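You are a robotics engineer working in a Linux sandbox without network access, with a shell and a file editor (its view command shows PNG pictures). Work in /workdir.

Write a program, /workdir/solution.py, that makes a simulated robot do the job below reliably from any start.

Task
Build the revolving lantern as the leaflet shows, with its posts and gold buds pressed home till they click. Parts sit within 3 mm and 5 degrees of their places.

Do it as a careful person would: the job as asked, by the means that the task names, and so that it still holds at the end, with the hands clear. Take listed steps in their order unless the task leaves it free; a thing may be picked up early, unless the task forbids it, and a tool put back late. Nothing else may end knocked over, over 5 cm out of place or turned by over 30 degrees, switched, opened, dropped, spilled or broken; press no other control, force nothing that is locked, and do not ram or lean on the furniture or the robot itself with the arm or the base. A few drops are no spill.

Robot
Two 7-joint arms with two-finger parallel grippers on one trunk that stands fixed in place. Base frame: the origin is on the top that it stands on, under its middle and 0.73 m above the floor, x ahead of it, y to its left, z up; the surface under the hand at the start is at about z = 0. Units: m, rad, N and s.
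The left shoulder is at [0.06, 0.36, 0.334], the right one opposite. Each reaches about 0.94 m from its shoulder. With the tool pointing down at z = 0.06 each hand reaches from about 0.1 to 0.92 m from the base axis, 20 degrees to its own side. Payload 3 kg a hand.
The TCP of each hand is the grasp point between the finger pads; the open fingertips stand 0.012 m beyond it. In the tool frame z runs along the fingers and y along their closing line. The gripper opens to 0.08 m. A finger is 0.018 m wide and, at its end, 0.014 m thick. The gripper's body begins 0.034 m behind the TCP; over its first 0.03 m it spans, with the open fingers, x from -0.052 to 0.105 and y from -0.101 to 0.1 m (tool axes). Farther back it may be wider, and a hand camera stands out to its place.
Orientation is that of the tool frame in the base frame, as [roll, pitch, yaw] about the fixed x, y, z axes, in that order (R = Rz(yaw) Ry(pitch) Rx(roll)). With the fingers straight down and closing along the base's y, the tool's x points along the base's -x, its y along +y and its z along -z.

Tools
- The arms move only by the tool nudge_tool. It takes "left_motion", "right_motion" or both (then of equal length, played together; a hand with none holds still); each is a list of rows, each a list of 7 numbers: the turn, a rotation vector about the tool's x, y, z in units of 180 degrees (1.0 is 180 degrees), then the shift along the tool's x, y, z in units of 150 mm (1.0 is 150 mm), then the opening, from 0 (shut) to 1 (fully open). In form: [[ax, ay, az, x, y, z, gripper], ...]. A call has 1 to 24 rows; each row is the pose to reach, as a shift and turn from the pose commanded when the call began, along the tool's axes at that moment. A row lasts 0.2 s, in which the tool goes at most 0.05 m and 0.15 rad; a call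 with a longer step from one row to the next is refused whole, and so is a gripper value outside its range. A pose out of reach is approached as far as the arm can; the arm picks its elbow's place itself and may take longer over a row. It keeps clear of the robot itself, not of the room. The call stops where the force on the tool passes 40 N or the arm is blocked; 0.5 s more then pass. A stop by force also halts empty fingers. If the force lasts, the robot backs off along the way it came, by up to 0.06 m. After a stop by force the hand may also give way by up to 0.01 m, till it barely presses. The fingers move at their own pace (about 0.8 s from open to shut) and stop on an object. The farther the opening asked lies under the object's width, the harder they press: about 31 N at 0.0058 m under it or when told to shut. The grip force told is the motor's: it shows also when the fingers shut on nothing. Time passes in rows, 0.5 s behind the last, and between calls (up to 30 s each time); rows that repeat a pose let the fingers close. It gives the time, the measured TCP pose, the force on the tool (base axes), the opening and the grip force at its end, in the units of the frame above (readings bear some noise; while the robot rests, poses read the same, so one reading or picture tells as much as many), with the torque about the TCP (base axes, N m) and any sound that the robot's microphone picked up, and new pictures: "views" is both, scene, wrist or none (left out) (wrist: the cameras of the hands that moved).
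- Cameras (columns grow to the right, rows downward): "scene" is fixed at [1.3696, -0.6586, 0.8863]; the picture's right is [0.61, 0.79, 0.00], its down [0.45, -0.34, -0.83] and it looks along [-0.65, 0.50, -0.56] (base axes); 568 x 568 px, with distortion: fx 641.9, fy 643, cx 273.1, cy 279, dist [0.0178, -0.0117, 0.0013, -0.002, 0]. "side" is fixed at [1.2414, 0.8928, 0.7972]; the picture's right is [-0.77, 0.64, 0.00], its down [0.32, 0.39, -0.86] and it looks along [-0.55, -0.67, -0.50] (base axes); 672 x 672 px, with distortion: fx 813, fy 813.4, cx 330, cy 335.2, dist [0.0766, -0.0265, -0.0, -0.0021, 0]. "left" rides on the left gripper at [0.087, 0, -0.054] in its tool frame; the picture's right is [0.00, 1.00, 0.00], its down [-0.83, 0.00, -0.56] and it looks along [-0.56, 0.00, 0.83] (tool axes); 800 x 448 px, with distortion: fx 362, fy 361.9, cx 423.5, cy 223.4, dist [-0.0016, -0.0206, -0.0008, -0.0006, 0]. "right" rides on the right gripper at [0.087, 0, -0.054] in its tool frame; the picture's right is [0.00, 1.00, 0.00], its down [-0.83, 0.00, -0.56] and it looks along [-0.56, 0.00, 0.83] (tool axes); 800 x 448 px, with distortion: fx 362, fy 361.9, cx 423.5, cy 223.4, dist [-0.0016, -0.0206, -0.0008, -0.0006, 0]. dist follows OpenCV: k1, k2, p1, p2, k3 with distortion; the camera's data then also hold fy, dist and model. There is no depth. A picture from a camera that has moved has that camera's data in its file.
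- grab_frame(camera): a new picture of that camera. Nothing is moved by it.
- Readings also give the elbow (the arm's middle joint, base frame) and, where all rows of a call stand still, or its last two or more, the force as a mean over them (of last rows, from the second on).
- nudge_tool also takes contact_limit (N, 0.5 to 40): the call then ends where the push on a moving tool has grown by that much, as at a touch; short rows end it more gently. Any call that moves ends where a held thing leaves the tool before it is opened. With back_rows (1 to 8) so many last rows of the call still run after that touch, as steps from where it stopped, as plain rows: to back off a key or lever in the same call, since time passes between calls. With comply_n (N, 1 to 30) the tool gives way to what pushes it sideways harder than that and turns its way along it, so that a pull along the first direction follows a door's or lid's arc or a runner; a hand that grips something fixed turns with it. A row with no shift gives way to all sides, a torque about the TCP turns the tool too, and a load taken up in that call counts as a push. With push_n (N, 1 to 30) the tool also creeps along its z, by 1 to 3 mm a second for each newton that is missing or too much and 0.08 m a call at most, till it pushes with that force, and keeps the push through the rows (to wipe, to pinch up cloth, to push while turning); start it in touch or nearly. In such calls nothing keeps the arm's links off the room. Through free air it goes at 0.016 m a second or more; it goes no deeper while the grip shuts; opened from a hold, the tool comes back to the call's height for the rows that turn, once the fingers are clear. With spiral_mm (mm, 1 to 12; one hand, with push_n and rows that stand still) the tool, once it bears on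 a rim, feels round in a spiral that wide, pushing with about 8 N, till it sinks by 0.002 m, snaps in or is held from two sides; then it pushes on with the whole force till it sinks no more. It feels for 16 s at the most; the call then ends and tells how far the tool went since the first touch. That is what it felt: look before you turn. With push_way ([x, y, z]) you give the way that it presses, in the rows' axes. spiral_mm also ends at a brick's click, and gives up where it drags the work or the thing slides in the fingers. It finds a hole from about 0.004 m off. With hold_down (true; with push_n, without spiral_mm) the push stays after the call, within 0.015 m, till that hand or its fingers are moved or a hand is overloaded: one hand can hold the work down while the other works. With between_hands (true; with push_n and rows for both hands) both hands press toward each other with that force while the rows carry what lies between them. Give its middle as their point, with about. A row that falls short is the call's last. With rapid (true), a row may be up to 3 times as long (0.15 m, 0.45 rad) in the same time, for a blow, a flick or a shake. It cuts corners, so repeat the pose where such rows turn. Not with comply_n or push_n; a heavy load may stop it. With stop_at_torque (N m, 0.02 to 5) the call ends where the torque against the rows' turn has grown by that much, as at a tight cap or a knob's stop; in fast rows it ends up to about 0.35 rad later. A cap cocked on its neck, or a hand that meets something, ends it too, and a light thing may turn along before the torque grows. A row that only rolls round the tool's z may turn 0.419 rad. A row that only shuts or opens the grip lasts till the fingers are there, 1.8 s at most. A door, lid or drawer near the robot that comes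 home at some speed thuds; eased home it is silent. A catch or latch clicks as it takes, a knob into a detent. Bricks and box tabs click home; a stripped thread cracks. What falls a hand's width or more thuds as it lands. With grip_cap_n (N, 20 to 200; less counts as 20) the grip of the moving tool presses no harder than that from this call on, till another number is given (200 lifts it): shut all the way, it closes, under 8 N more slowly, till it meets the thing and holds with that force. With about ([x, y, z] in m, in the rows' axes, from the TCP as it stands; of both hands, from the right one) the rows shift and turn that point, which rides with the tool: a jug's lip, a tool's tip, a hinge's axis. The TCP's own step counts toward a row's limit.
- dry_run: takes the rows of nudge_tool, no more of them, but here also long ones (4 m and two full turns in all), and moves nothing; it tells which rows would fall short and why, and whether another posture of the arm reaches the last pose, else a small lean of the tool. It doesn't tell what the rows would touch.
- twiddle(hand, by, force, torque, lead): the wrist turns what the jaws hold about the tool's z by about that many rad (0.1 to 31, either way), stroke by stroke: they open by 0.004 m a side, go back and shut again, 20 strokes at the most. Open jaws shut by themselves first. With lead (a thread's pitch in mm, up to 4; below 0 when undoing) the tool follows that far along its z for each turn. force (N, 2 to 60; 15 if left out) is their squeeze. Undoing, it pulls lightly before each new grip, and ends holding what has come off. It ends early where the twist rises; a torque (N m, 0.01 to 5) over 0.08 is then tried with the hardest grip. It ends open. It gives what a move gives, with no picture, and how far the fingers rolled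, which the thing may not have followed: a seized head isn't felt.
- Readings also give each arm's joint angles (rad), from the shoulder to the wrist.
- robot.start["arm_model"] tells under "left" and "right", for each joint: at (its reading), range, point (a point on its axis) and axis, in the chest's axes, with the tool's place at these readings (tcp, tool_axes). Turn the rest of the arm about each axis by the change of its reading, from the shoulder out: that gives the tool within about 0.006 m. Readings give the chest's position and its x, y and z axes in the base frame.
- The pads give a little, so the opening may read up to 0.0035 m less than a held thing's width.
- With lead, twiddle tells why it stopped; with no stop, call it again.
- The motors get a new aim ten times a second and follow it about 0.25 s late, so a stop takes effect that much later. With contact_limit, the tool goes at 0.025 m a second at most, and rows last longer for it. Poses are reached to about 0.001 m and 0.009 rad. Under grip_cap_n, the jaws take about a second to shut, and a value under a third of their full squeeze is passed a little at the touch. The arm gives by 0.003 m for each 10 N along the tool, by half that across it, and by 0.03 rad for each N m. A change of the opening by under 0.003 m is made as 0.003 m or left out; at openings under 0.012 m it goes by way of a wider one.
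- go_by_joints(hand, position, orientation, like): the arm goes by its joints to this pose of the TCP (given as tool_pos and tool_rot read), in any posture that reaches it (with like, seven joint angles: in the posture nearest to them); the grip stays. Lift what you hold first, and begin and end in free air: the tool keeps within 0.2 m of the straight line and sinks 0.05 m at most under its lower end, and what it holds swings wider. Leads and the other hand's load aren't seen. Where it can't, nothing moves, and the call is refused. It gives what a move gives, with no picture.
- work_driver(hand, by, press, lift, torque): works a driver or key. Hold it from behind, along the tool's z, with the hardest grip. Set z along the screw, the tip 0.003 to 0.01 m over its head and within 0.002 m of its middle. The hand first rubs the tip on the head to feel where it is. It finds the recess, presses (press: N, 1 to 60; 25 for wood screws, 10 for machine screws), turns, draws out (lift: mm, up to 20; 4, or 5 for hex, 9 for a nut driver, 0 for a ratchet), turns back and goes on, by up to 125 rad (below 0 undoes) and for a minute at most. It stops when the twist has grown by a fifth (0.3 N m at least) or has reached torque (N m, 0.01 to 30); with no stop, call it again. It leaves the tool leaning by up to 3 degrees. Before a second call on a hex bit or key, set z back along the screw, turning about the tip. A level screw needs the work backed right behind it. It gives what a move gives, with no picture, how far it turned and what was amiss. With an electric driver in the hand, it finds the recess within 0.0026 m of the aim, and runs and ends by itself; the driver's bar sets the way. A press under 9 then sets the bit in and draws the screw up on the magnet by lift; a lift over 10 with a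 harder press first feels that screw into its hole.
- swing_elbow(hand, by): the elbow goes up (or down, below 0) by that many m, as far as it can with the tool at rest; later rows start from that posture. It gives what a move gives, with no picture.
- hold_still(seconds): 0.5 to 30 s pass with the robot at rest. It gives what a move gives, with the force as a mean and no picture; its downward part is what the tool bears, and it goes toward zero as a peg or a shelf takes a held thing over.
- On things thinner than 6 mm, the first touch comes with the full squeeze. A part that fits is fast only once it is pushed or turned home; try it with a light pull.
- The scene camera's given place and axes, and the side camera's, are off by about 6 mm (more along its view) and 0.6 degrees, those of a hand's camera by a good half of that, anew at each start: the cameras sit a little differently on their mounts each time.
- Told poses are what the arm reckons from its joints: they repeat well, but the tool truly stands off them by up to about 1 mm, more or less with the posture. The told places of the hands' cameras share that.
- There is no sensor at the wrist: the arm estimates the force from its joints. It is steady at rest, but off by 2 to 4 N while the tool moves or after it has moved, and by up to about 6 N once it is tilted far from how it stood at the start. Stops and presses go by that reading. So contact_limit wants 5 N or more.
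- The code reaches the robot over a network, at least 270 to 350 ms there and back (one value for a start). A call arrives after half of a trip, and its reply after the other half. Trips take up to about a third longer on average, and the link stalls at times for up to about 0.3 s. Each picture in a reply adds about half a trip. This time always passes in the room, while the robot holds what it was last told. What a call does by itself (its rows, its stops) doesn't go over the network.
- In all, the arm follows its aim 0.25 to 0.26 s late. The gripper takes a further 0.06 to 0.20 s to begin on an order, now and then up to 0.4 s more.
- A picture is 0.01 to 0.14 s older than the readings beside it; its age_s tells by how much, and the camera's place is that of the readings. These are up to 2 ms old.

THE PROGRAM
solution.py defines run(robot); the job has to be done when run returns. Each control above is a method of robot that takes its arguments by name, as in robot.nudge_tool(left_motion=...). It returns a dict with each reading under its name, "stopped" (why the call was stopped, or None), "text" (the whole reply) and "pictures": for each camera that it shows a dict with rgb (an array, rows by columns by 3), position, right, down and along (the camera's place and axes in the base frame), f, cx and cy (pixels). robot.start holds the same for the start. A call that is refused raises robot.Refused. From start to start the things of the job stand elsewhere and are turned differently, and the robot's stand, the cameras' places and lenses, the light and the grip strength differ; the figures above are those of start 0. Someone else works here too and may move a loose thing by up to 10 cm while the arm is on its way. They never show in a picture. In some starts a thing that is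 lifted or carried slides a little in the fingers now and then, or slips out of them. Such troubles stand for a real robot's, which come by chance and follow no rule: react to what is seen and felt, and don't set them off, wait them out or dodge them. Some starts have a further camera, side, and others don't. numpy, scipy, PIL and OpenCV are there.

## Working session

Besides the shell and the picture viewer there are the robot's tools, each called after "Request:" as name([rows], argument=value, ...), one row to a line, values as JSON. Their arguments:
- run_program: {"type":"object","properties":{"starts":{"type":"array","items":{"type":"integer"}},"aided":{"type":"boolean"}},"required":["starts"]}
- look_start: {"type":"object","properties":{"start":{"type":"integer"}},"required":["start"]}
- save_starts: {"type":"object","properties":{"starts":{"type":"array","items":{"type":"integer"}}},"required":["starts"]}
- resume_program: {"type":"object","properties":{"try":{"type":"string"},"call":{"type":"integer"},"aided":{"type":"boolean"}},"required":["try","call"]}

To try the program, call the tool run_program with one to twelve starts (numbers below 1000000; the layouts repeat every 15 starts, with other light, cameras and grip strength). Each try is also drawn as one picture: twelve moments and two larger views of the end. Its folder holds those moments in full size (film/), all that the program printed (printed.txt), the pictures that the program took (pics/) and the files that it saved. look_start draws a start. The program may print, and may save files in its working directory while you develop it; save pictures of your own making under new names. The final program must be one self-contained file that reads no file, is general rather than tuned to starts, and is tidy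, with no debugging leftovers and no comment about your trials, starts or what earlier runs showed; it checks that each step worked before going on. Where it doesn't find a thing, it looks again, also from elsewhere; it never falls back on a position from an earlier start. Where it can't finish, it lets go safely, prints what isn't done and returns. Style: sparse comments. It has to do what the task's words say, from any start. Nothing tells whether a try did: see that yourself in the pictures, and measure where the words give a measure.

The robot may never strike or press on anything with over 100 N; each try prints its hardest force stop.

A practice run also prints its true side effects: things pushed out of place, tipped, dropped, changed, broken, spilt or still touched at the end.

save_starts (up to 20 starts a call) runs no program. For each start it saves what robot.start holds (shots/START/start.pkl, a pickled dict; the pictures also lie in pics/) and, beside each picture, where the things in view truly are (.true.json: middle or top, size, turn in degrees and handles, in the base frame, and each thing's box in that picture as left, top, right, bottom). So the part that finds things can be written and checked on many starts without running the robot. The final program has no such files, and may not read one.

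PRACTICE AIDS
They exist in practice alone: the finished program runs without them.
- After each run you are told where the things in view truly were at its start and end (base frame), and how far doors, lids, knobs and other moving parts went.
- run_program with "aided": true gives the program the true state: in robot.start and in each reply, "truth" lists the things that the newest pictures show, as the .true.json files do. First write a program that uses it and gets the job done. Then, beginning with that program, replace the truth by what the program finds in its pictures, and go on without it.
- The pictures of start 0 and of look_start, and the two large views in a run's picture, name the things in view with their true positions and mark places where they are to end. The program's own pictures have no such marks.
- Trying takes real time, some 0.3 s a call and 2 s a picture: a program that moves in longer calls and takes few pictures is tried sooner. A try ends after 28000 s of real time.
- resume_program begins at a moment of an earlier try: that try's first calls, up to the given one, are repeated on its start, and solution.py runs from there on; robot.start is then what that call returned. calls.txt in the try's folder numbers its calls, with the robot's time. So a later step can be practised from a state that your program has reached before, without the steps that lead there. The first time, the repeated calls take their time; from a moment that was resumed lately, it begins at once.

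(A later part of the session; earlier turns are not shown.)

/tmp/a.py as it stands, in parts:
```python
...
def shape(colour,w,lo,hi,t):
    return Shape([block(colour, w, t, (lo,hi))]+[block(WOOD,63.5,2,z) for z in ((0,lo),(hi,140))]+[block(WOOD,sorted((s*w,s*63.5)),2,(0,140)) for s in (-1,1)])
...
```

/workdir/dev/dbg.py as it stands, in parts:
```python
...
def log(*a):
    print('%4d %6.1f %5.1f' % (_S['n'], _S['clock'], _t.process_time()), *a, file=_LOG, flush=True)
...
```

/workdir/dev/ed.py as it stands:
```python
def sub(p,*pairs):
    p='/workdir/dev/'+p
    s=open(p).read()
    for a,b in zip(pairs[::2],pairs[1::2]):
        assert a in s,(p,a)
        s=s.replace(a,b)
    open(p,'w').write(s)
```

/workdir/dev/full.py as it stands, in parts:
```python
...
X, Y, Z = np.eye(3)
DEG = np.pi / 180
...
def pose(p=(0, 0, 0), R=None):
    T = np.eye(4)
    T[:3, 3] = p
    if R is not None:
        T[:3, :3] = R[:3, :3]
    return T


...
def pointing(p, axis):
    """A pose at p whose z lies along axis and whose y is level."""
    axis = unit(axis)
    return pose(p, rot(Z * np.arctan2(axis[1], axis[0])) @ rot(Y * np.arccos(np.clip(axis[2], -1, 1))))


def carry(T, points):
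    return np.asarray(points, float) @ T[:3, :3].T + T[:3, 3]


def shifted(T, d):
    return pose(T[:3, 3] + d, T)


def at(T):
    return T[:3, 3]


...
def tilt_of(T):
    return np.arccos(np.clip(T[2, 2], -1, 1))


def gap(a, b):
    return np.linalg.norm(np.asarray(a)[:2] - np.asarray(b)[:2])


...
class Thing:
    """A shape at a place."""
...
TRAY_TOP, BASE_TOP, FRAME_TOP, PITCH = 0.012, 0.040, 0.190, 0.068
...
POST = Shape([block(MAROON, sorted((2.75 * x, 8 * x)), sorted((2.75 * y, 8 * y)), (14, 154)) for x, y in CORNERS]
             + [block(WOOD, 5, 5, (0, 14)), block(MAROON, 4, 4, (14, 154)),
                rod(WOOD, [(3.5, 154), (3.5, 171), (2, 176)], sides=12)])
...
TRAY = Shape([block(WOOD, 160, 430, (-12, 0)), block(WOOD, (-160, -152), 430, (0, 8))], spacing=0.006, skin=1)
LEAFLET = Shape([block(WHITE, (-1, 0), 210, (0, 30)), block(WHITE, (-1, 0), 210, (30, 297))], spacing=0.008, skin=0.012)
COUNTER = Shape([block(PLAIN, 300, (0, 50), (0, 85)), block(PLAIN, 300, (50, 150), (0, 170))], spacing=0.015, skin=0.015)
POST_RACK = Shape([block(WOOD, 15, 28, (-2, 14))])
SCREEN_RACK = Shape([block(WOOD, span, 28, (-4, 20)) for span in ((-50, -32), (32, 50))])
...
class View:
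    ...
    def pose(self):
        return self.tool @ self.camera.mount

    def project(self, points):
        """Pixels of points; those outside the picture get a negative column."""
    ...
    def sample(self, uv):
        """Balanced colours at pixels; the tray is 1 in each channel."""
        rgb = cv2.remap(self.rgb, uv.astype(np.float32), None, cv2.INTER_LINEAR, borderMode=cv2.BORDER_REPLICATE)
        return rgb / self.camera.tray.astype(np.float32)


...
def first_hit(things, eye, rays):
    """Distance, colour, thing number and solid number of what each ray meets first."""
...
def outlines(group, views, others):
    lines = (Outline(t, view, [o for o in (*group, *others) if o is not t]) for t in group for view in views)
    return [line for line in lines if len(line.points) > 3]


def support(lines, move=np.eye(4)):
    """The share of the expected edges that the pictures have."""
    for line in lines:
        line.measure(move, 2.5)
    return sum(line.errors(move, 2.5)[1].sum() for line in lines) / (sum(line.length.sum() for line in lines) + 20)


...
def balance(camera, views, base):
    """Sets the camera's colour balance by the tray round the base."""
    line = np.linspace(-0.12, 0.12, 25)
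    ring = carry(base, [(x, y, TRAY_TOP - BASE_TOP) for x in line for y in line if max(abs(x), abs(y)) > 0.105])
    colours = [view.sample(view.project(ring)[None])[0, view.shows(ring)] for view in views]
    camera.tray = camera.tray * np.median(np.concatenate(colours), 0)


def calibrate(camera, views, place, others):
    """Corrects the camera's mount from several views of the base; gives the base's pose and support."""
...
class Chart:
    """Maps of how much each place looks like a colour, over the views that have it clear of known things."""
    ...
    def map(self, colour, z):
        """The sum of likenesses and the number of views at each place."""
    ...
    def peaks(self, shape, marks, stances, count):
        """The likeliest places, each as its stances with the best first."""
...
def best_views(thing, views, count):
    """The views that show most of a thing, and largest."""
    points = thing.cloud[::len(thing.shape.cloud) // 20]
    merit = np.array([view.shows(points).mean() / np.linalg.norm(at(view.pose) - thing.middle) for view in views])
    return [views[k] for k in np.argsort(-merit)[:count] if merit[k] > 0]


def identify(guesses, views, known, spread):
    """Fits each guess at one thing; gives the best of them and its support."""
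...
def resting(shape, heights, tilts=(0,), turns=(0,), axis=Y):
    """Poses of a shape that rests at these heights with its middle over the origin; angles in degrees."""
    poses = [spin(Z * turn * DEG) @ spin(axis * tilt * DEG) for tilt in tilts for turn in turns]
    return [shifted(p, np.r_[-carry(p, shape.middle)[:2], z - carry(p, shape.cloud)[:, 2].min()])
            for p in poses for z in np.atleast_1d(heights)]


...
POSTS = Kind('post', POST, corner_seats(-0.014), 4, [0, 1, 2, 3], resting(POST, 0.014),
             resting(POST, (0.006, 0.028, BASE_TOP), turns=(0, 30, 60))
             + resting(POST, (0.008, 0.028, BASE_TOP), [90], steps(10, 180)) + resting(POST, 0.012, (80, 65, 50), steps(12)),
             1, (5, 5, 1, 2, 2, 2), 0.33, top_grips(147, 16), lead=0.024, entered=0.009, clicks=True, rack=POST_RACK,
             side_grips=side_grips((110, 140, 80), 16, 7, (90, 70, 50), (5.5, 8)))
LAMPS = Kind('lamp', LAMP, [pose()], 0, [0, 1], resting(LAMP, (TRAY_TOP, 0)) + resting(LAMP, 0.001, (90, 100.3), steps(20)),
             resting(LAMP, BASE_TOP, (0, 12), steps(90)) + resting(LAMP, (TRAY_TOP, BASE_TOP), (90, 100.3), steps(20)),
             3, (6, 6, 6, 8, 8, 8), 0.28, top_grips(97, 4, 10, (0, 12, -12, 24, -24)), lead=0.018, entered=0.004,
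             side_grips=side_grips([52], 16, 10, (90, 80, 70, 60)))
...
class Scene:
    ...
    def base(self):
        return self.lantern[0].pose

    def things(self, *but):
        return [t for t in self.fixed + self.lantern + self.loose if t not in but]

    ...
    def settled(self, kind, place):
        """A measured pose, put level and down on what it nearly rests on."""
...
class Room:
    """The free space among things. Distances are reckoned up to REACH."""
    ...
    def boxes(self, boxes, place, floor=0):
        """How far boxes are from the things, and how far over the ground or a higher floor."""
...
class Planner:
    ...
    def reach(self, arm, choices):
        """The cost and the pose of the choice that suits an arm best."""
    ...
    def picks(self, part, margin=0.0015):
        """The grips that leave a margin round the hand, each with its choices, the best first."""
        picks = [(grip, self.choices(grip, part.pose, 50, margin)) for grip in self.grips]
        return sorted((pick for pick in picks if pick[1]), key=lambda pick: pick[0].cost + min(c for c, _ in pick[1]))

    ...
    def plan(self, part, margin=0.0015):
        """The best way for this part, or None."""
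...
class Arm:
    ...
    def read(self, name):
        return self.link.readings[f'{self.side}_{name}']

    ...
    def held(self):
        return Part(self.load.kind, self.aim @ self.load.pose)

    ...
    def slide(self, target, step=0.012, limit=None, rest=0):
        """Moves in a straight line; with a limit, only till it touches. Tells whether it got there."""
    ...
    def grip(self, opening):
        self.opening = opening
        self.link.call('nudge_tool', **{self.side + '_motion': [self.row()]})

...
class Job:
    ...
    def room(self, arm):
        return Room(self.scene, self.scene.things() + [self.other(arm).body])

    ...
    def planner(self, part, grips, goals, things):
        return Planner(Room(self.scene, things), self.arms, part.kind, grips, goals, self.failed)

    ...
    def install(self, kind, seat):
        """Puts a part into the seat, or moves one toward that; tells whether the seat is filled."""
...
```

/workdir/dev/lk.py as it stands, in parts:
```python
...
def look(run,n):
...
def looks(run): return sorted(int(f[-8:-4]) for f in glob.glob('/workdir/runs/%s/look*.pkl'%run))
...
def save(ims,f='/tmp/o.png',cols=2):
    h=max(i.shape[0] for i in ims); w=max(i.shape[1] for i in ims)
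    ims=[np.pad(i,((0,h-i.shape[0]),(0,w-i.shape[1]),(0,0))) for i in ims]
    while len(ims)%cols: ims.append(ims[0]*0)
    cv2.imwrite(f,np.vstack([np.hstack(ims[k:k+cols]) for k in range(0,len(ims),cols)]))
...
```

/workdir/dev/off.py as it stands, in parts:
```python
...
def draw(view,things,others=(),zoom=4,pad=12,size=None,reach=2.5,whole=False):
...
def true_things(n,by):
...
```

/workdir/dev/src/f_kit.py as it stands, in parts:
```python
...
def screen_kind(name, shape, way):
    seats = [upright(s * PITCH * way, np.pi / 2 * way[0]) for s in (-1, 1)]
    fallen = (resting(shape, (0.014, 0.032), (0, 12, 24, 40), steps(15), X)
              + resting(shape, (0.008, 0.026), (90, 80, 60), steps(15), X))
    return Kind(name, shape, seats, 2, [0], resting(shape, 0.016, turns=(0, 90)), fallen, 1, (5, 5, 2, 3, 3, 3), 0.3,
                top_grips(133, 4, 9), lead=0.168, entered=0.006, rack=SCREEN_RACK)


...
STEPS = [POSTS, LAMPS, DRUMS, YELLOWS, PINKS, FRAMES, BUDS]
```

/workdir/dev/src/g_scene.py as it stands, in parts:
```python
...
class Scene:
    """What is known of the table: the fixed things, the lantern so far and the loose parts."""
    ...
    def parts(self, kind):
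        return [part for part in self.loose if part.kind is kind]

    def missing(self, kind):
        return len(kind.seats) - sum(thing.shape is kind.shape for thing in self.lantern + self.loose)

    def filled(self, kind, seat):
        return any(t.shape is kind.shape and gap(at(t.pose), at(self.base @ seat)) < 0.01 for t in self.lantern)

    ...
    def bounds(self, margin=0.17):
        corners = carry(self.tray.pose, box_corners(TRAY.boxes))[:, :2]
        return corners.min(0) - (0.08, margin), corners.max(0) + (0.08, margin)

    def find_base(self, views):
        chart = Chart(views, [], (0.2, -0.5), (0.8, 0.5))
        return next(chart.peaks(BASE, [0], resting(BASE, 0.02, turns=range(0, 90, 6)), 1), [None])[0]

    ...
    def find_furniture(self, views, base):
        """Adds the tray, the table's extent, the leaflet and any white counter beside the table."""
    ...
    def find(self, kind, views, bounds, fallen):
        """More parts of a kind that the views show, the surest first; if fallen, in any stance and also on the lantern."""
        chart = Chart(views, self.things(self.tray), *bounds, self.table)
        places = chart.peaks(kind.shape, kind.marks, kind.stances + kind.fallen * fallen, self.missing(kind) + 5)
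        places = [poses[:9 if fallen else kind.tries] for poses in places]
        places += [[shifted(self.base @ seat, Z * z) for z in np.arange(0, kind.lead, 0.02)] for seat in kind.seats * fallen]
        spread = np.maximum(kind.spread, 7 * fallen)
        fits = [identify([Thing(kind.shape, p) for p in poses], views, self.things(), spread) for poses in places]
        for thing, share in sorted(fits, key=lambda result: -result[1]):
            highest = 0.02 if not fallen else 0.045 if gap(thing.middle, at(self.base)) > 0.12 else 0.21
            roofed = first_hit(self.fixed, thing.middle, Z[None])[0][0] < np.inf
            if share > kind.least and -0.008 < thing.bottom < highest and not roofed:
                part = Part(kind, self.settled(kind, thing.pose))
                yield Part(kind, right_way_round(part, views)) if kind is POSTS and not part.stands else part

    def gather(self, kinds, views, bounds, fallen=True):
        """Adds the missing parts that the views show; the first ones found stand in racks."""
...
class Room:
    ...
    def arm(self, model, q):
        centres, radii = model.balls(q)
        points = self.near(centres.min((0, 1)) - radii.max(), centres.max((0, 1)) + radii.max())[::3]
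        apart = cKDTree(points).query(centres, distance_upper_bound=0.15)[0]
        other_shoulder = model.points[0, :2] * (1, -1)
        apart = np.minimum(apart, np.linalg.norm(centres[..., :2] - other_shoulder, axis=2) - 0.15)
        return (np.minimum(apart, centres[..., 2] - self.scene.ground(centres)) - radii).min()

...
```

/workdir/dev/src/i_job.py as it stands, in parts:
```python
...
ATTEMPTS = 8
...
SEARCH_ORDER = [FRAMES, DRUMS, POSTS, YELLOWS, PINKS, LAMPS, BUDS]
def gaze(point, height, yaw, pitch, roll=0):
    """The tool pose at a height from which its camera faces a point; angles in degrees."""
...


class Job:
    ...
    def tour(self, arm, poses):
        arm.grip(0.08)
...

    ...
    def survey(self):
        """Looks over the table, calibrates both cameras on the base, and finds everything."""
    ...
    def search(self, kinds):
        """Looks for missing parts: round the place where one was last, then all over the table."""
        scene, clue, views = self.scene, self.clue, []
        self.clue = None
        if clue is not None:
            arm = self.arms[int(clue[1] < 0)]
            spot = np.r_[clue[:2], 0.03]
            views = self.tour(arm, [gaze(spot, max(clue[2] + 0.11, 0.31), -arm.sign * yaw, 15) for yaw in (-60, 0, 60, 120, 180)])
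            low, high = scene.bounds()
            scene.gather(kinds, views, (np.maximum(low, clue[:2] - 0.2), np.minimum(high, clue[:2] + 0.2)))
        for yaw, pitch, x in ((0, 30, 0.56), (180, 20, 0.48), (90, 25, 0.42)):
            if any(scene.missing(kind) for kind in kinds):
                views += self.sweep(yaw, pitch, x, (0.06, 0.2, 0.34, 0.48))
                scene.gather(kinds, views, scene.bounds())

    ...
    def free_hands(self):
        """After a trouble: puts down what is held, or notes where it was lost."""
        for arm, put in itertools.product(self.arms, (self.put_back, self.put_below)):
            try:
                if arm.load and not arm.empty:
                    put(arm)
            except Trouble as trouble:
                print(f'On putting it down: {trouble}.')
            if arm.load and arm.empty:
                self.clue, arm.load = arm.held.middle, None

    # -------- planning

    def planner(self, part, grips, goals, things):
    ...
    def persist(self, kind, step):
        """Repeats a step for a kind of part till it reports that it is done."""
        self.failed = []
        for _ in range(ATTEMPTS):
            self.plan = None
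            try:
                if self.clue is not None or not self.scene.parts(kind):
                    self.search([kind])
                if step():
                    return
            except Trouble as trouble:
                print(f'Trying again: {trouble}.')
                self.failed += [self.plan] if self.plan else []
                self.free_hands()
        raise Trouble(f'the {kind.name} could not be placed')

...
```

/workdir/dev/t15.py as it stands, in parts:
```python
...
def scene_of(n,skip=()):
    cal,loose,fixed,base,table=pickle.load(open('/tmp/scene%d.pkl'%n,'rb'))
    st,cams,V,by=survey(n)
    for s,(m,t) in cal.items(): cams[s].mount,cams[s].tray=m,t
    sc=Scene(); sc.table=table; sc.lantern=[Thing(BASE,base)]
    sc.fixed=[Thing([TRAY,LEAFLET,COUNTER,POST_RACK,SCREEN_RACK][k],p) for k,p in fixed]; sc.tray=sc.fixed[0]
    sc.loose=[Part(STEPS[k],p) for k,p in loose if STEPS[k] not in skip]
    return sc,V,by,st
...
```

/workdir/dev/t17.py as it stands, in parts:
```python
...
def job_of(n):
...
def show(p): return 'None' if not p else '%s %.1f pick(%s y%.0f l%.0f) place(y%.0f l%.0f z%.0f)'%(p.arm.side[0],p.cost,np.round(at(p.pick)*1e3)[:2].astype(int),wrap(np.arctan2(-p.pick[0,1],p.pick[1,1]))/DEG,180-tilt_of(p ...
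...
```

View /tmp/o.png

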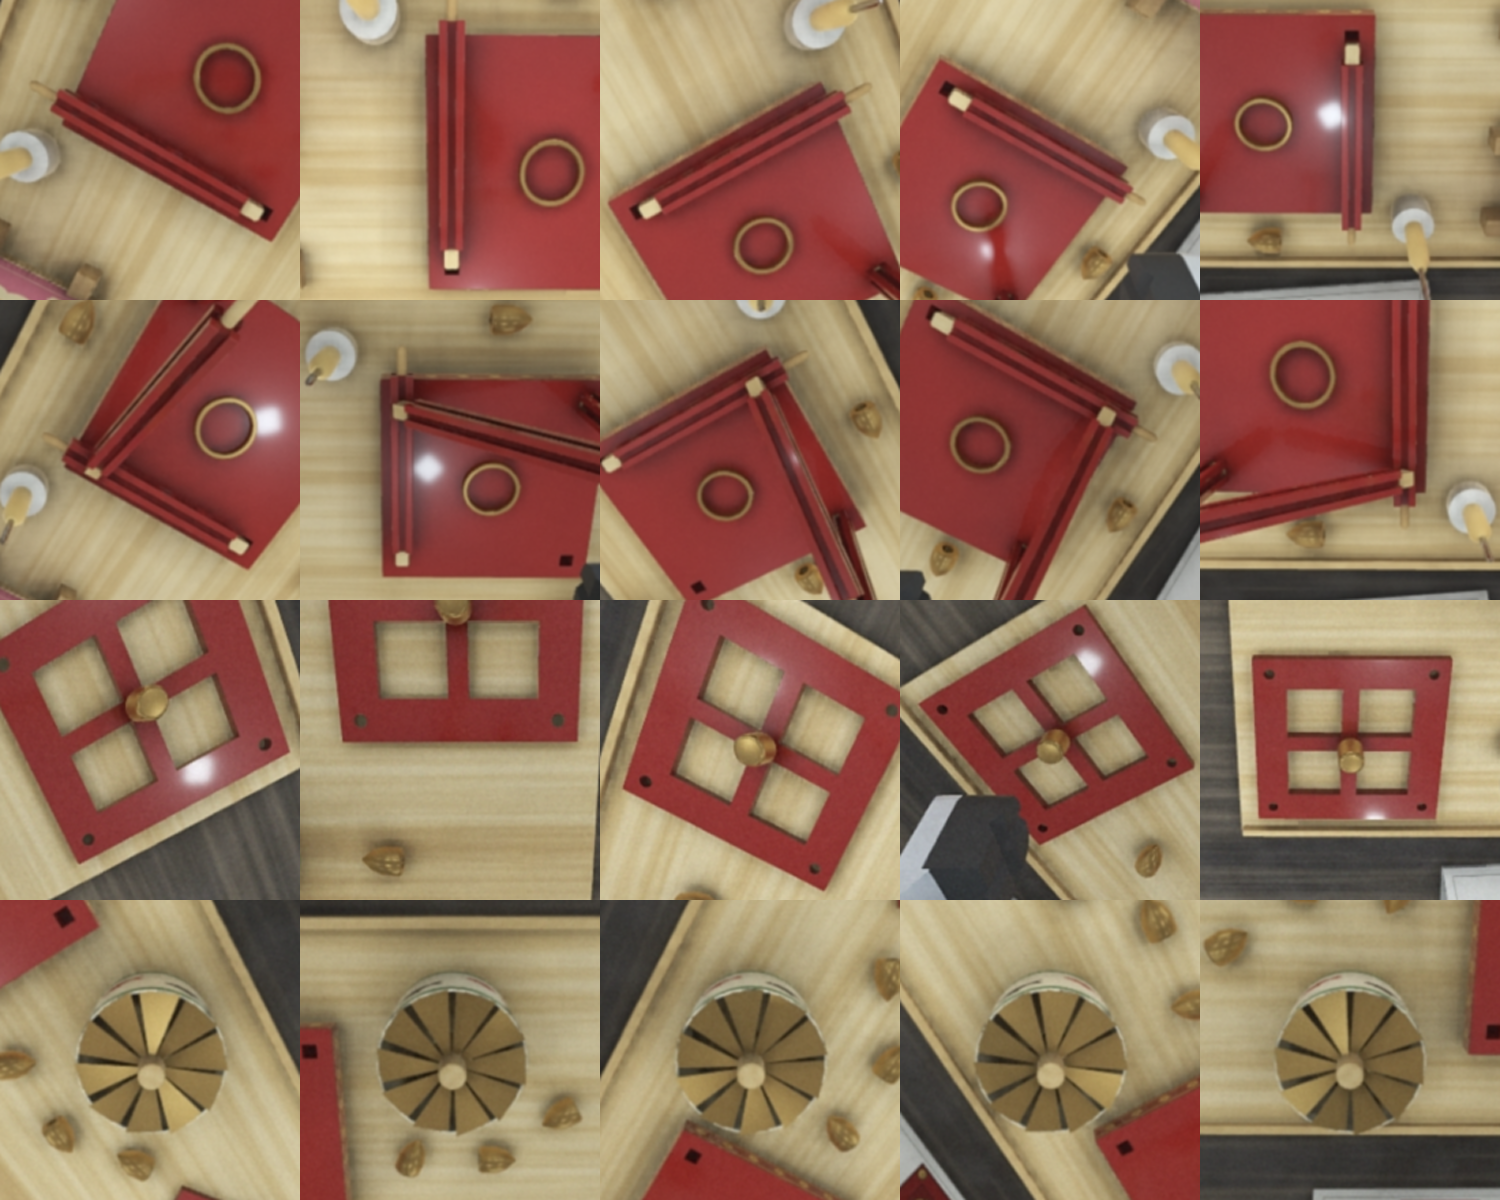

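```bash
cd /workdir/dev && cat > t34.py <<'E'
from lk import *
run='020_start1037'
for n0,P in ((111,pointing([.453+.088,-.113,.048],-X)),):
    ns=[n for n in looks(run) if n>=n0][:5]; D=[look(run,n) for n in ns]; sc=D[0][0]; V=[d[1][0] for d in D]
    t,s=identify([Thing(POST,P)],V,sc.things(),(7,)*6); print('true start',t.middle*1e3,tilt_of(t.pose)/DEG,s)
    save([draw(v,[t],sc.things(),size=500) for v in V],cols=3)
    chart=Chart(V,sc.things(sc.tray),(.3,-.3),(.65,.1),sc.table); kind=POSTS
    for marks in ([0,1,2,3],[4,6]):
      for poses in chart.peaks(kind.shape,marks,kind.stances+kind.fallen,6):
        t,s=identify([Thing(POST,p) for p in poses[:9]],V,sc.things(),np.maximum(kind.spread,7)); print(marks,Thing(POST,poses[0]).middle*1e3,poses[0][:3,2],t.middle*1e3,t.pose[:3,2],s)
    v=V[1]; y=np.linspace(-.128,-.098,16); print(np.log(v.sample(v.project(np.c_[y*0+.47,y,y*0+.056])[None])[0]+.02)@np.array([[1,0,1],[-1,1,0],[0,-1,0]]))
E
python3 t34.py
```

```text
true start [ 451.63 -114.52   53.37] 89.9051153551398 0.24990237045345037
[0, 1, 2, 3] [ 548. -300.  116.] [0. 0. 1.] [ 549.72 -309.71  104.08] [ 0. -0.  1.] 0.7275319876838001
[0, 1, 2, 3] [ 492. -124.   48.] [1. 0. 0.] [ 487.21 -123.68   39.47] [-0.99 -0.04  0.16] 0.40422629748264544
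[0, 1, 2, 3] [388. -56.  48.] [0. 1. 0.] [381.26 -46.91  37.39] [-0.01  1.   -0.02] 0.3098785681814413
[0, 1, 2, 3] [400. -16.  48.] [0. 1. 0.] [409.37  10.77 120.16] [-0.01  0.05  1.  ] 0.3534064538989338
[0, 1, 2, 3] [492.  28.  48.] [1. 0. 0.] [494.37  44.38  33.43] [ 0.98 -0.11  0.15] 0.2094607838865535
[0, 1, 2, 3] [416. -56.  36.] [0.5  0.87 0.  ] [421.12 -56.5   21.23] [ 0.61  0.79 -0.09] 0.181038826199119
[4, 6] [ 380. -300.  116.] [0. 0. 1.] [ 380.48 -298.84   99.77] [-0.02  0.03  1.  ] 0.21878240789373657
[4, 6] [452.  80. 128.] [0. 0. 1.] [455.21  70.69 131.89] [-0.06  0.11  0.99] 0.0858611774906565
[4, 6] [404.  -8. 116.] [0. 0. 1.] [422.26   4.23  41.85] [-0.85  0.51 -0.09] 0.10310703636134794
[4, 6] [ 360. -288.   94.] [0. 0. 1.] [ 363.3  -293.93   92.59] [-0.03  0.05  1.  ] 0.10158522954655196
[4, 6] [412. -32. 128.] [0. 0. 1.] [420.57 -22.42  47.56] [-0.85  0.53  0.06] 0.12999403747544203
[4, 6] [360.   40.   72.4] [0.08 0.76 0.64] [350.19  48.68  64.84] [0.37 0.52 0.77] 0.2165743646458617
[[ 0.6  -0.08 -0.43]
 [ 0.8  -0.17 -0.45]
 [ 0.78 -0.17 -0.53]
 [ 0.86 -0.19 -0.5 ]
 [ 0.79 -0.17 -0.17]
 [ 0.86 -0.2  -0.13]
 [ 0.78 -0.21 -0.32]
 [ 0.86 -0.2  -0.62]
 [ 0.89 -0.2  -0.59]
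 [ 0.76 -0.21 -0.27]
 [ 0.79 -0.2  -0.15]
 [ 0.75 -0.22 -0.22]
 [ 0.82 -0.21 -0.5 ]
 [ 0.76 -0.22 -0.47]
 [ 0.75 -0.22 -0.4 ]
 [ 0.76 -0.23 -0.34]]
```

View /tmp/o.png

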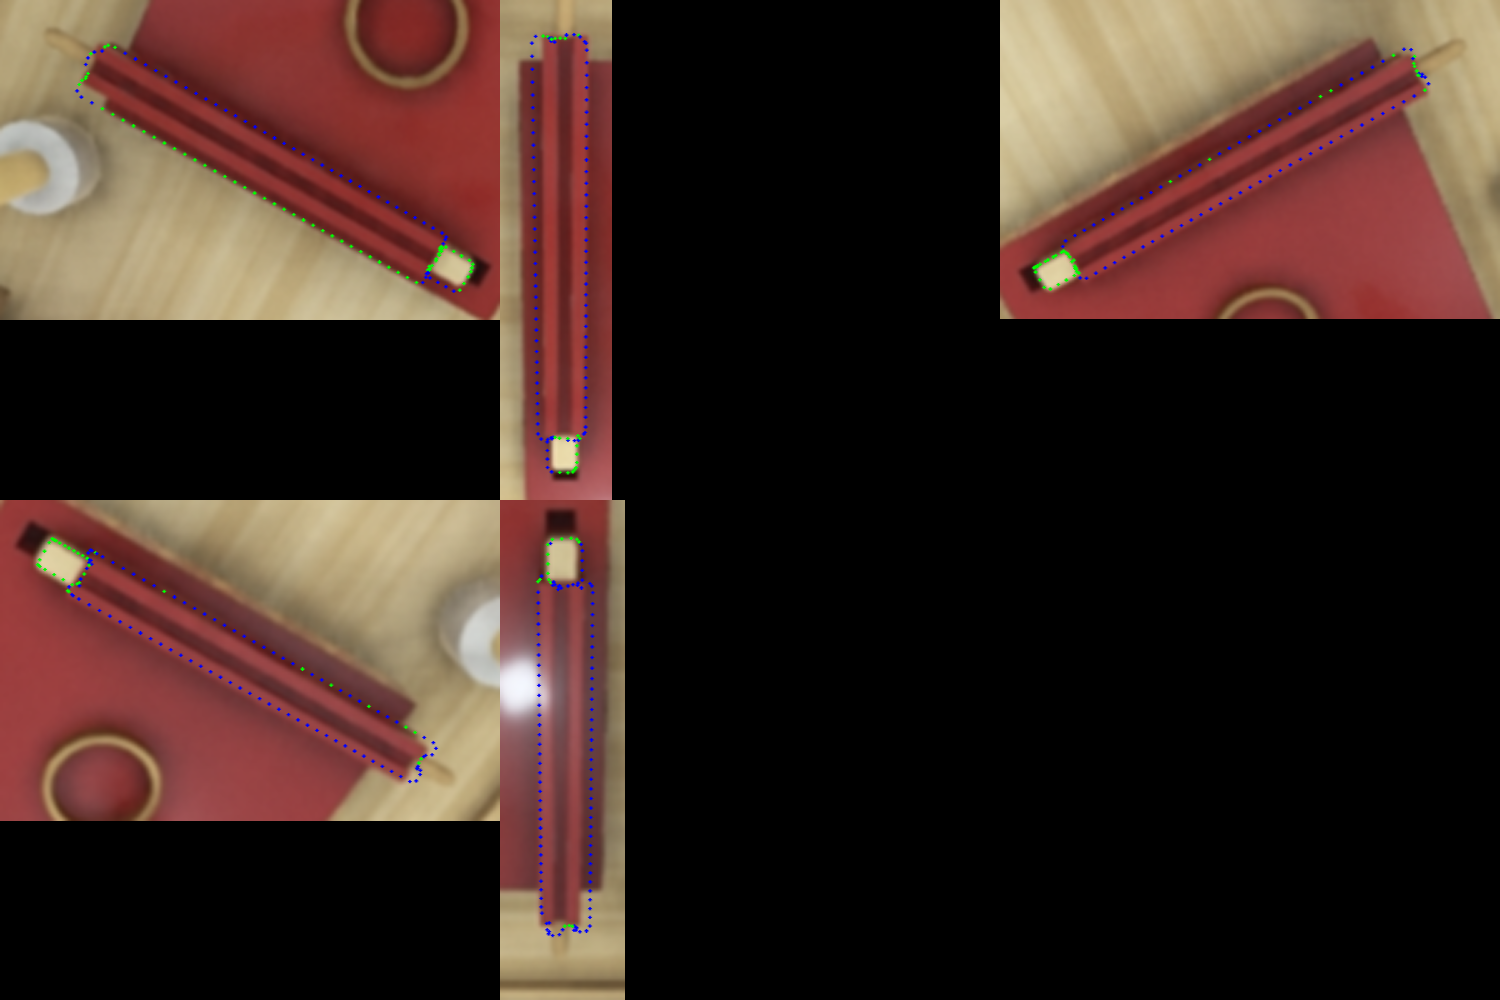

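```bash
cd /workdir/dev
PYTHONPATH=. python3 - <<'E'
from ed import sub
sub('src/g_scene.py', '''        places += [[shifted(self.base @ seat, Z * z) for z in np.arange(0, kind.lead, 0.02)] for seat in kind.seats * fallen]
''', '''        seats = [self.base @ seat for seat in kind.seats if fallen and not self.filled(kind, seat)]
        places += [[shifted(seat, Z * z) for z in np.arange(0, kind.lead, 0.02)] for seat in seats]
''', '''            roofed = first_hit(self.fixed, thing.middle, Z[None])[0][0] < np.inf
            if share > kind.least and -0.008 < thing.bottom < highest and not roofed:
''', '''            covered = first_hit(self.things(), thing.middle + Z, -Z[None])[0][0] < 1.0005
            at_seat = any(gap(thing.middle, at(seat)) < 0.01 for seat in seats)
            if share > kind.least and -0.008 < thing.bottom < highest and (at_seat or not covered):
''')
sub('src/f_kit.py', '(5, 5, 2, 3, 3, 3), 0.3,', '(5, 5, 2, 3, 3, 3), 0.48,')
sub('src/i_job.py', '''            spot = np.r_[clue[:2], 0.03]
            views = self.tour(arm, [gaze(spot, max(clue[2] + 0.11, 0.31), -arm.sign * yaw, 15) for yaw in (-60, 0, 60, 120, 180)])
''', '''            spot, height = np.r_[clue[:2], 0.05], max(clue[2] + 0.11, 0.31)
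            turns = [(-60, 0), (0, 15), (60, 0), (120, 15), (180, 0)]
            views = self.tour(arm, [gaze(spot, height, -arm.sign * yaw, pitch) for yaw, pitch in turns])
''', '''                self.clue, arm.load = arm.held.middle, None
''', '''                self.clue, arm.load = arm.held.middle, None
                with suppress(Trouble):
                    arm.slide(shifted(arm.aim, Z * 0.04))
''', '''        self.failed = []
        for _ in range(ATTEMPTS):
            self.plan = None
            try:
                if self.clue is not None or not self.scene.parts(kind):
                    self.search([kind])
''', '''        self.failed, fruitless = [], 0
        for _ in range(ATTEMPTS):
            self.plan = None
            try:
                if self.clue is not None or not self.scene.parts(kind):
                    self.search([kind])
                    fruitless += not self.scene.parts(kind)
                if fruitless == 2:
                    break
''')
E
cat > t14.py <<'E'
from off import *
E={}; out={}; err=[]
for n in map(int,sys.argv[1:]):
    st,cams,V,by=survey(n); T=true_things(n,by); t0=time.time(); sc=Scene()
    B=sc.find_base([v for v in V if v.tag=='survey']); P=[]; s='%d'%n
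    for side,c in cams.items():
        vs=[v for v in V if v.side==side]; balance(c,vs,B)
        p,sup=calibrate(c,vs,B,()); P.append(p)
    out[n]={k:(c.mount,c.tray) for k,c in cams.items()}
    sc.find_furniture(V,P[0]); s+=' fixed %d'%len(sc.fixed)
    sc.gather(SEARCH_ORDER,V,sc.bounds(),False)
    for k in SEARCH_ORDER:
        s+=' |'+('MISSING' if sc.missing(k) else '')
        e=[(min(np.linalg.norm(u.middle-t.middle) for t in T if t.shape is k.shape)*1e3,support(outlines([u],best_views(u,V,10),sc.things(u)))) for u in sc.parts(k)]
        if e: s+=' %.1f/%.2f'%(max(a for a,b in e),min(b for a,b in e))
    s+=' t%.0f'%(time.time()-t0); t0=time.time()
    pickle.dump((out[n],[(STEPS.index(p.kind),p.pose) for p in sc.loose],[([TRAY,LEAFLET,COUNTER,POST_RACK,SCREEN_RACK].index(t.shape),t.pose) for t in sc.fixed],sc.base,sc.table),open('/tmp/scene%d.pkl'%n,'wb'))
    if os.environ.get('GHOSTS'):
        sc.missing=lambda k:1; m=len(sc.loose); sc.gather(SEARCH_ORDER,V,sc.bounds())
        s+=' GHOSTS '+str([(p.kind.name,np.round(p.middle*1e3).astype(int).tolist(),round(tilt_of(p.pose)/DEG),round(support(outlines([p],best_views(p,V,10),sc.things(p))),2)) for p in sc.loose[m:]])+' t%.0f'%(time.time()-t0)
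    print(s,flush=True)
E
export GHOSTS=1; (timeout 570 python3 t14.py 0 1 2 3 > /tmp/a.txt 2>&1 &  timeout 570 python3 t14.py 4 5 6 8 > /tmp/b.txt 2>&1; wait); cat /tmp/a.txt /tmp/b.txt | cut -c1-600
```

```text
0 fixed 3 | 0.7/0.74 | 0.7/0.45 | 1.3/0.62 |MISSING |MISSING 0.7/0.70 | 0.8/0.40 | 0.6/0.67 t18 GHOSTS [('post', [460, 50, 35], 89, np.float64(0.35)), ('yellow screen', [410, -306, 86], 1, np.float64(0.66)), ('yellow screen', [410, -417, 86], 3, np.float64(0.75)), ('pink screen', [410, -362, 86], 2, np.float64(0.72))] t78
1 fixed 3 | 0.1/0.75 | 0.6/0.61 | 2.0/0.67 |MISSING 0.5/0.67 |MISSING 0.4/0.76 | 0.4/0.51 | 0.5/0.68 t18 GHOSTS [('yellow screen', [410, -207, 86], 2, np.float64(0.77)), ('pink screen', [410, -262, 86], 2, np.float64(0.79))] t81
2 fixed 3 | 0.7/0.70 | 0.6/0.60 | 1.8/0.69 |MISSING 0.4/0.63 |MISSING 0.5/0.76 | 0.4/0.41 | 0.8/0.73 t18 GHOSTS [('post', [469, 50, 34], 89, np.float64(0.37)), ('yellow screen', [410, -307, 86], 2, np.float64(0.77)), ('pink screen', [410, -362, 86], 2, np.float64(0.83))] t87
3 fixed 3 | 0.6/0.72 | 0.7/0.56 | 1.9/0.60 |MISSING 0.7/0.62 |MISSING 0.8/0.70 | 0.2/0.61 | 0.8/0.59 t18 GHOSTS [('yellow screen', [410, -208, 85], 3, np.float64(0.7)), ('pink screen', [410, -262, 85], 3, np.float64(0.74)), ('lamp', [265, -40, 52], 100, np.float64(0.26))] t82
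4 fixed 3 | 0.8/0.64 | 1.0/0.62 | 1.3/0.61 |MISSING 1.0/0.60 |MISSING 0.9/0.73 | 0.8/0.84 | 1.2/0.54 t17 GHOSTS [('yellow screen', [410, -308, 85], 2, np.float64(0.74)), ('pink screen', [410, -363, 85], 2, np.float64(0.78)), ('lamp', [262, -132, 46], 100, np.float64(0.26))] t78
5 fixed 3 | 0.3/0.74 | 0.5/0.67 | 1.5/0.67 |MISSING 0.2/0.66 |MISSING 0.2/0.79 | 0.7/0.48 | 0.7/0.65 t18 GHOSTS [('yellow screen', [410, -207, 86], 2, np.float64(0.78)), ('pink screen', [410, -262, 86], 2, np.float64(0.85)), ('lamp', [263, -73, 52], 100, np.float64(0.29))] t82
6 fixed 3 | 0.2/0.76 | 0.5/0.70 | 2.2/0.68 |MISSING 0.7/0.66 |MISSING 0.5/0.80 | 0.7/0.45 | 0.6/0.65 t17 GHOSTS [('yellow screen', [410, -157, 86], 2, np.float64(0.76)), ('pink screen', [410, -212, 86], 2, np.float64(0.79)), ('lamp', [265, 106, 38], 100, np.float64(0.29)), ('lamp', [582, 284, 30], 90, np.float64(0.33))] t81
8 fixed 3 | 0.7/0.77 | 1.7/0.71 | 1.8/0.65 |MISSING 0.7/0.62 |MISSING 0.8/0.74 | 0.9/0.48 | 1.6/0.67 t18 GHOSTS [('yellow screen', [409, -307, 86], 2, np.float64(0.71)), ('pink screen', [409, -362, 86], 2, np.float64(0.78))] t83
```

```bash
cd /workdir/dev && PYTHONPATH=. python3 - <<'E'
from ed import sub
sub('src/g_scene.py', '''            highest = 0.02 if not fallen else 0.045 if gap(thing.middle, at(self.base)) > 0.12 else 0.21
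''', '''            highest = 0.02 if not fallen else 0.045 if gap(thing.middle, at(self.base)) > 0.12 else 0.21
            least = kind.least if thing.bottom < 0.02 else 0.43
''', 'if share > kind.least and -0.008', 'if share > least and -0.008')
sub('src/f_kit.py', '(5, 5, 2, 3, 3, 3), 0.48,', '(5, 5, 2, 3, 3, 3), 0.3,')
E
(timeout 570 python3 t14.py 0 1 2 3 4 5 6 7 > /tmp/a.txt 2>&1 &  timeout 570 python3 t14.py 8 9 10 11 12 13 14 > /tmp/b.txt 2>&1; wait); cat /tmp/a.txt /tmp/b.txt | cut -c1-200
```

```text
0 fixed 3 | 0.7/0.74 | 0.7/0.45 | 1.3/0.62 | 0.6/0.71 | 0.7/0.72 | 0.8/0.40 | 0.6/0.67 t19
1 fixed 3 | 0.1/0.75 | 0.6/0.61 | 2.0/0.67 | 0.5/0.77 | 0.5/0.79 | 0.4/0.51 | 0.5/0.68 t19
2 fixed 3 | 0.7/0.70 | 0.6/0.60 | 1.8/0.69 | 0.5/0.77 | 0.6/0.81 | 0.4/0.41 | 0.8/0.73 t20
3 fixed 3 | 0.6/0.72 | 0.7/0.56 | 1.9/0.60 | 1.4/0.71 | 0.9/0.74 | 0.2/0.61 | 0.8/0.59 t20
4 fixed 3 | 0.8/0.64 | 1.0/0.62 | 1.3/0.61 | 1.0/0.74 | 1.0/0.77 | 0.8/0.84 | 1.2/0.54 t19
5 fixed 3 | 0.3/0.74 | 0.5/0.67 | 1.5/0.67 | 1.5/0.75 | 0.2/0.83 | 0.7/0.48 | 0.7/0.65 t18
6 fixed 3 | 0.2/0.76 | 0.5/0.70 | 2.2/0.68 | 0.7/0.76 | 0.7/0.79 | 0.7/0.45 | 0.6/0.65 t19
7 fixed 3 | 0.2/0.76 | 0.5/0.61 | 1.7/0.67 | 0.5/0.77 | 0.3/0.82 | 0.7/0.51 | 0.9/0.48 t20
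8 fixed 3 | 0.7/0.77 | 1.7/0.71 | 1.8/0.65 | 0.7/0.70 | 0.8/0.77 | 0.9/0.48 | 1.6/0.67 t20
9 fixed 3 | 0.5/0.69 | 0.5/0.64 | 0.9/0.59 | 0.5/0.76 | 1.0/0.75 | 1.0/0.43 | 0.6/0.55 t21
10 fixed 3 | 0.9/0.72 | 0.5/0.62 | 1.0/0.68 | 1.9/0.75 | 0.6/0.79 | 0.6/0.50 | 1.1/0.67 t19
11 fixed 3 | 0.1/0.68 | 0.8/0.59 | 1.7/0.66 | 0.3/0.75 | 0.4/0.80 | 0.4/0.40 | 1.1/0.51 t20
12 fixed 3 | 0.1/0.73 | 0.5/0.60 | 2.1/0.65 | 1.5/0.74 | 1.3/0.74 | 1.5/0.48 | 1.0/0.63 t19
13 fixed 3 | 0.8/0.57 | 1.0/0.53 | 1.8/0.63 | 0.8/0.75 | 0.8/0.79 | 1.5/0.50 | 2.2/0.49 t19
14 fixed 3 | 0.1/0.82 | 0.6/0.61 | 1.8/0.66 | 0.8/0.74 | 0.8/0.80 | 0.4/0.47 | 0.7/0.64 t20
```

```bash
cd /workdir/dev; (timeout 575 python3 t17.py 0 1 2 3 4 5 6 7 > /tmp/a.txt 2>&1 &  timeout 575 python3 t17.py 8 9 10 11 12 13 14 > /tmp/b.txt 2>&1; wait); cat /tmp/a.txt /tmp/b.txt | awk '/== layout/{if(l)print l; l=$0; next} /shift/{l=l" S:"$2; next} /  ins/{l=l" I"$3$4; next} {l=l" "$0} END{print l}' | cut -c1-260
```

```text
== layout 0 S:bud S:bud S:bud Ir4.7 Il5.5 Il5.5 Ir8.1 S:bud Ir5.1   t 47.4
== layout 1 S:bud S:bud Ir2.8 Il6.0 Il5.9 Il9.2 Il7.0   t 28.2
== layout 2 S:bud S:bud S:bud S:bud Il3.7 Il5.7 Il5.5 Ir6.5 S:bud Ir4.9   t 60.2
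== layout 3 S:lamp S:lamp S:bud S:bud Il3.3 Il5.7 Il5.5 Il8.9 S:bud Il4.8   t 51.8
== layout 4 S:lamp S:lamp S:bud S:bud Il2.5 Il6.0 Il5.4 Ir5.8 S:bud Ir4.8   t 46.2
== layout 5 S:bud S:bud Ir2.5 Il5.7 Il5.6 Il10.8 S:bud Il4.9   t 34.0
== layout 6 S:bud S:bud S:bud Il2.6 Il5.5 Il5.2 Il7.1 Il5.7   t 40.7
== layout 7 S:bud Ir2.9 Il5.7 Il5.7 S:bud Ir5.2 S:bud Ir5.0   t 27.6
== layout 8 S:bud S:bud S:bud S:bud Ir2.4 Il5.6 Il5.5 Ir6.9 S:bud Ir5.0   t 47.2
== layout 9 S:bud S:bud Ir2.7 Il5.6 Il5.9 Ir5.6 Il7.5   t 34.2
== layout 10 S:bud S:bud Ir2.6 Il5.5 Il5.6 S:bud Il4.9 S:bud Il4.7   t 42.8
== layout 11 S:bud S:bud Il4.6 Il5.7 Il6.6 Il11.6 S:bud Il4.7   t 35.3
== layout 12 S:bud S:bud Ir2.9 Il5.9 Il5.8 Il9.5 Il7.1   t 39.4
== layout 13 S:bud S:bud S:bud Ir2.6 Il5.6 Il5.5 Il8.5 Il5.9   t 59.6
== layout 14 S:bud S:bud Ir2.3 Il3.5 Il6.4 Ir9.0 S:bud Ir4.9   t 28.8
```

```bash
cd /workdir/dev && cat > t35.py <<'E'
# planning for a fallen part at random places
from t17 import *
name,seed,count=sys.argv[1],int(sys.argv[2]),int(sys.argv[3]); rng=np.random.default_rng(seed)
kind=next(k for k in STEPS if name in k.name)
for trial in range(count):
    n=int(rng.integers(15)); j=job_of(n); sc=j.scene; t0=time.time()
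    for k in STEPS[:STEPS.index(kind)+1]:
        m=len(k.seats) if k is not kind else int(rng.integers(len(k.seats)))
        for seat in k.seats[:m]: sc.loose.remove(sc.parts(k)[0]); sc.lantern.append(Thing(k.shape,sc.base@seat))
    for p in sc.parts(kind)[1:]: sc.loose.remove(p)
    part=sc.parts(kind)[0]; room=Room(sc,sc.things(part,sc.tray)); seat=kind.seats[m]
    while True:
        c=at(sc.base)+[rng.uniform(-.14,.14),rng.uniform(-.35,.25),0]; c[2]=0
        P=shifted(resting(kind.shape,TRAY_TOP+1e-4,[100.3 if kind is LAMPS else 90],[rng.uniform(0,360)],X if 'screen' in name else Y)[0],c); cl=carry(P,kind.shape.cloud)
        if room.boxes(kind.shape.boxes,shifted(P,Z*.004))[0]>0.001 and cl[:,0].min()>.325 and cl[:,0].max()<.66: break
    part.pose=P; s='%d seat%d (%.0f %.0f) ax%.0f:'%(n,m,*(c-at(sc.base))[:2]*1e3,np.arctan2(P[1,2],P[0,2])/DEG); L=[]
    def shift(plan): L.append('S '+show(plan)); plan.part.pose=sc.settled(plan.part.kind,plan.goal)
    def insert(plan,seat): L.append('I '+show(plan)+' h%.0f'%(at(plan.grip.pose)[2]*1e3))
    j.shift,j.insert=shift,insert
    try:
        for _ in range(4):
            if j.install(kind,seat): break
    except Trouble as t: L.append('FAIL')
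    print(s,' | '.join(L),'t%.0f'%(time.time()-t0),flush=True)
E
(timeout 500 python3 t35.py post 1 16 > /tmp/a.txt 2>&1 &  (timeout 250 python3 t35.py drum 2 6; timeout 250 python3 t35.py lamp 2 6) > /tmp/b.txt 2>&1; wait); cat /tmp/a.txt /tmp/b.txt | cut -c1-260
```

```text
7 seat2 (81 -168) ax163: FAIL t0
14 seat0 (135 227) ax-99: I l 8.1 pick([606 160] y81 l0) place(y0 l90 z135) h110 t0
4 seat2 (-94 -125) ax114: S l 6.2 pick([ 384 -178] y-66 l0) place(y90 l90 z92) | I l 2.7 pick([572 314] y-0 l0) place(y-90 l0 z172) h147 t1
0 seat2 (-105 90) ax68: FAIL t1
13 seat1 (133 25) ax-110: S l 7.1 pick([611  87] y70 l0) place(y90 l90 z92) | FAIL t1
9 seat2 (-53 -113) ax-21: FAIL t0
14 seat0 (132 -179) ax-91: I r 8.1 pick([ 607 -276] y-91 l0) place(y-180 l90 z165) h140 t0
13 seat1 (29 -177) ax-78: FAIL t0
11 seat1 (28 -194) ax95: I l 5.9 pick([498 -87] y-85 l0) place(y90 l90 z165) h140 t0
11 seat1 (71 -147) ax48: I l 5.9 pick([561 -76] y-132 l0) place(y90 l90 z135) h110 t0
2 seat1 (36 -232) ax88: FAIL t0
2 seat1 (88 204) ax-121: FAIL t0
6 seat0 (93 -136) ax-20: I l 6.8 pick([591 -39] y160 l20) place(y-90 l70 z139) h113 t0
9 seat3 (85 183) ax-34: FAIL t1
6 seat3 (110 -98) ax95: FAIL t0
3 seat0 (65 -105) ax175: FAIL t0
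12 seat0 (26 167) ax158: S l 5.2 pick([455 241] y-22 l20) place(y45 l70 z114) | I l 2.8 pick([391 236] y-45 l0) place(y-75 l0 z169) h99 t3
3 seat0 (-4 185) ax88: S l 4.7 pick([473 290] y-92 l20) place(y60 l70 z114) | I l 2.7 pick([390 216] y-45 l0) place(y-75 l0 z168) h99 t3
14 seat0 (-53 175) ax73: S l 5.0 pick([437 177] y-107 l20) place(y45 l70 z114) | I l 2.7 pick([391 135] y-45 l0) place(y-75 l0 z168) h99 t2
7 seat0 (85 230) ax-56: S r 7.3 pick([589 144] y124 l25) place(y60 l70 z102) | I r 2.5 pick([ 590 -545] y0 l0) place(y75 l0 z169) h99 t2
9 seat0 (20 154) ax61: S l 4.7 pick([519 303] y-119 l20) place(y60 l70 z114) | I l 2.8 pick([390 265] y-45 l0) place(y-75 l0 z169) h99 t2
7 seat0 (71 146) ax-63: FAIL t0
12 seat0 (-88 -142) ax-176: FAIL t0
3 seat0 (119 -67) ax-110: FAIL t0
10 seat0 (54 -147) ax-172: FAIL t0
1 seat0 (94 -119) ax-9: FAIL t0
11 seat0 (135 -82) ax115: FAIL t0
8 seat0 (129 -314) ax75: FAIL t7
```

```bash
cd /workdir/dev && python3 - <<'E'
s=open('t35.py').read()
s=s.replace("L.append('FAIL')","""
        L.append('FAIL'); th=sc.things(part); pl=j.planner(part,[*kind.side_grips] if not part.stands else kind.grips,[],th); pk=pl.picks(part)
        L.append('picks %d reach %d'%(len(pk),sum(any(pl.reach(a,c)[0]<np.inf for a in j.arms) for g,c in pk)))
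        im=np.full((330,500,3),255,np.uint8)
        for t in sc.things():
            c=t.cloud; c=c[np.argsort(c[:,2])]; uv=((c[:,[1,0]]-[at(sc.base)[1]-.5,.15])*500).astype(int); ok=(uv>=0).all(1)&(uv<[500,330]).all(1)
            im[uv[ok,1],uv[ok,0]]=(0,0,255) if t is part else np.c_[220-c[ok,2]*900,220-c[ok,2]*900,220-c[ok,2]*900].clip(0,255)
        cv2.putText(im,s[:9]+L[-1],(3,325),0,.5,(0,0,0)); ims.append(im)""").replace("for trial in","ims=[]\nfor trial in")
s+="from lk import save\nif ims: save(ims[:9],'/tmp/o%s.png'%name,3)\n"
open('t35.py','w').write(s)
E
python3 t35.py post 1 16 | grep FAIL | cut -c1-200
```

```text
7 seat2 (81 -168) ax163: FAIL | picks 0 reach 0 t0
0 seat2 (-105 90) ax68: FAIL | picks 2 reach 0 t1
13 seat1 (133 25) ax-110: S l 7.1 pick([611  87] y70 l0) place(y90 l90 z92) | FAIL | picks 1 reach 0 t1
9 seat2 (-53 -113) ax-21: FAIL | picks 0 reach 0 t0
13 seat1 (29 -177) ax-78: FAIL | picks 0 reach 0 t0
2 seat1 (36 -232) ax88: FAIL | picks 0 reach 0 t0
2 seat1 (88 204) ax-121: FAIL | picks 0 reach 0 t0
9 seat3 (85 183) ax-34: FAIL | picks 4 reach 0 t1
6 seat3 (110 -98) ax95: FAIL | picks 0 reach 0 t0
3 seat0 (65 -105) ax175: FAIL | picks 0 reach 0 t0
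```

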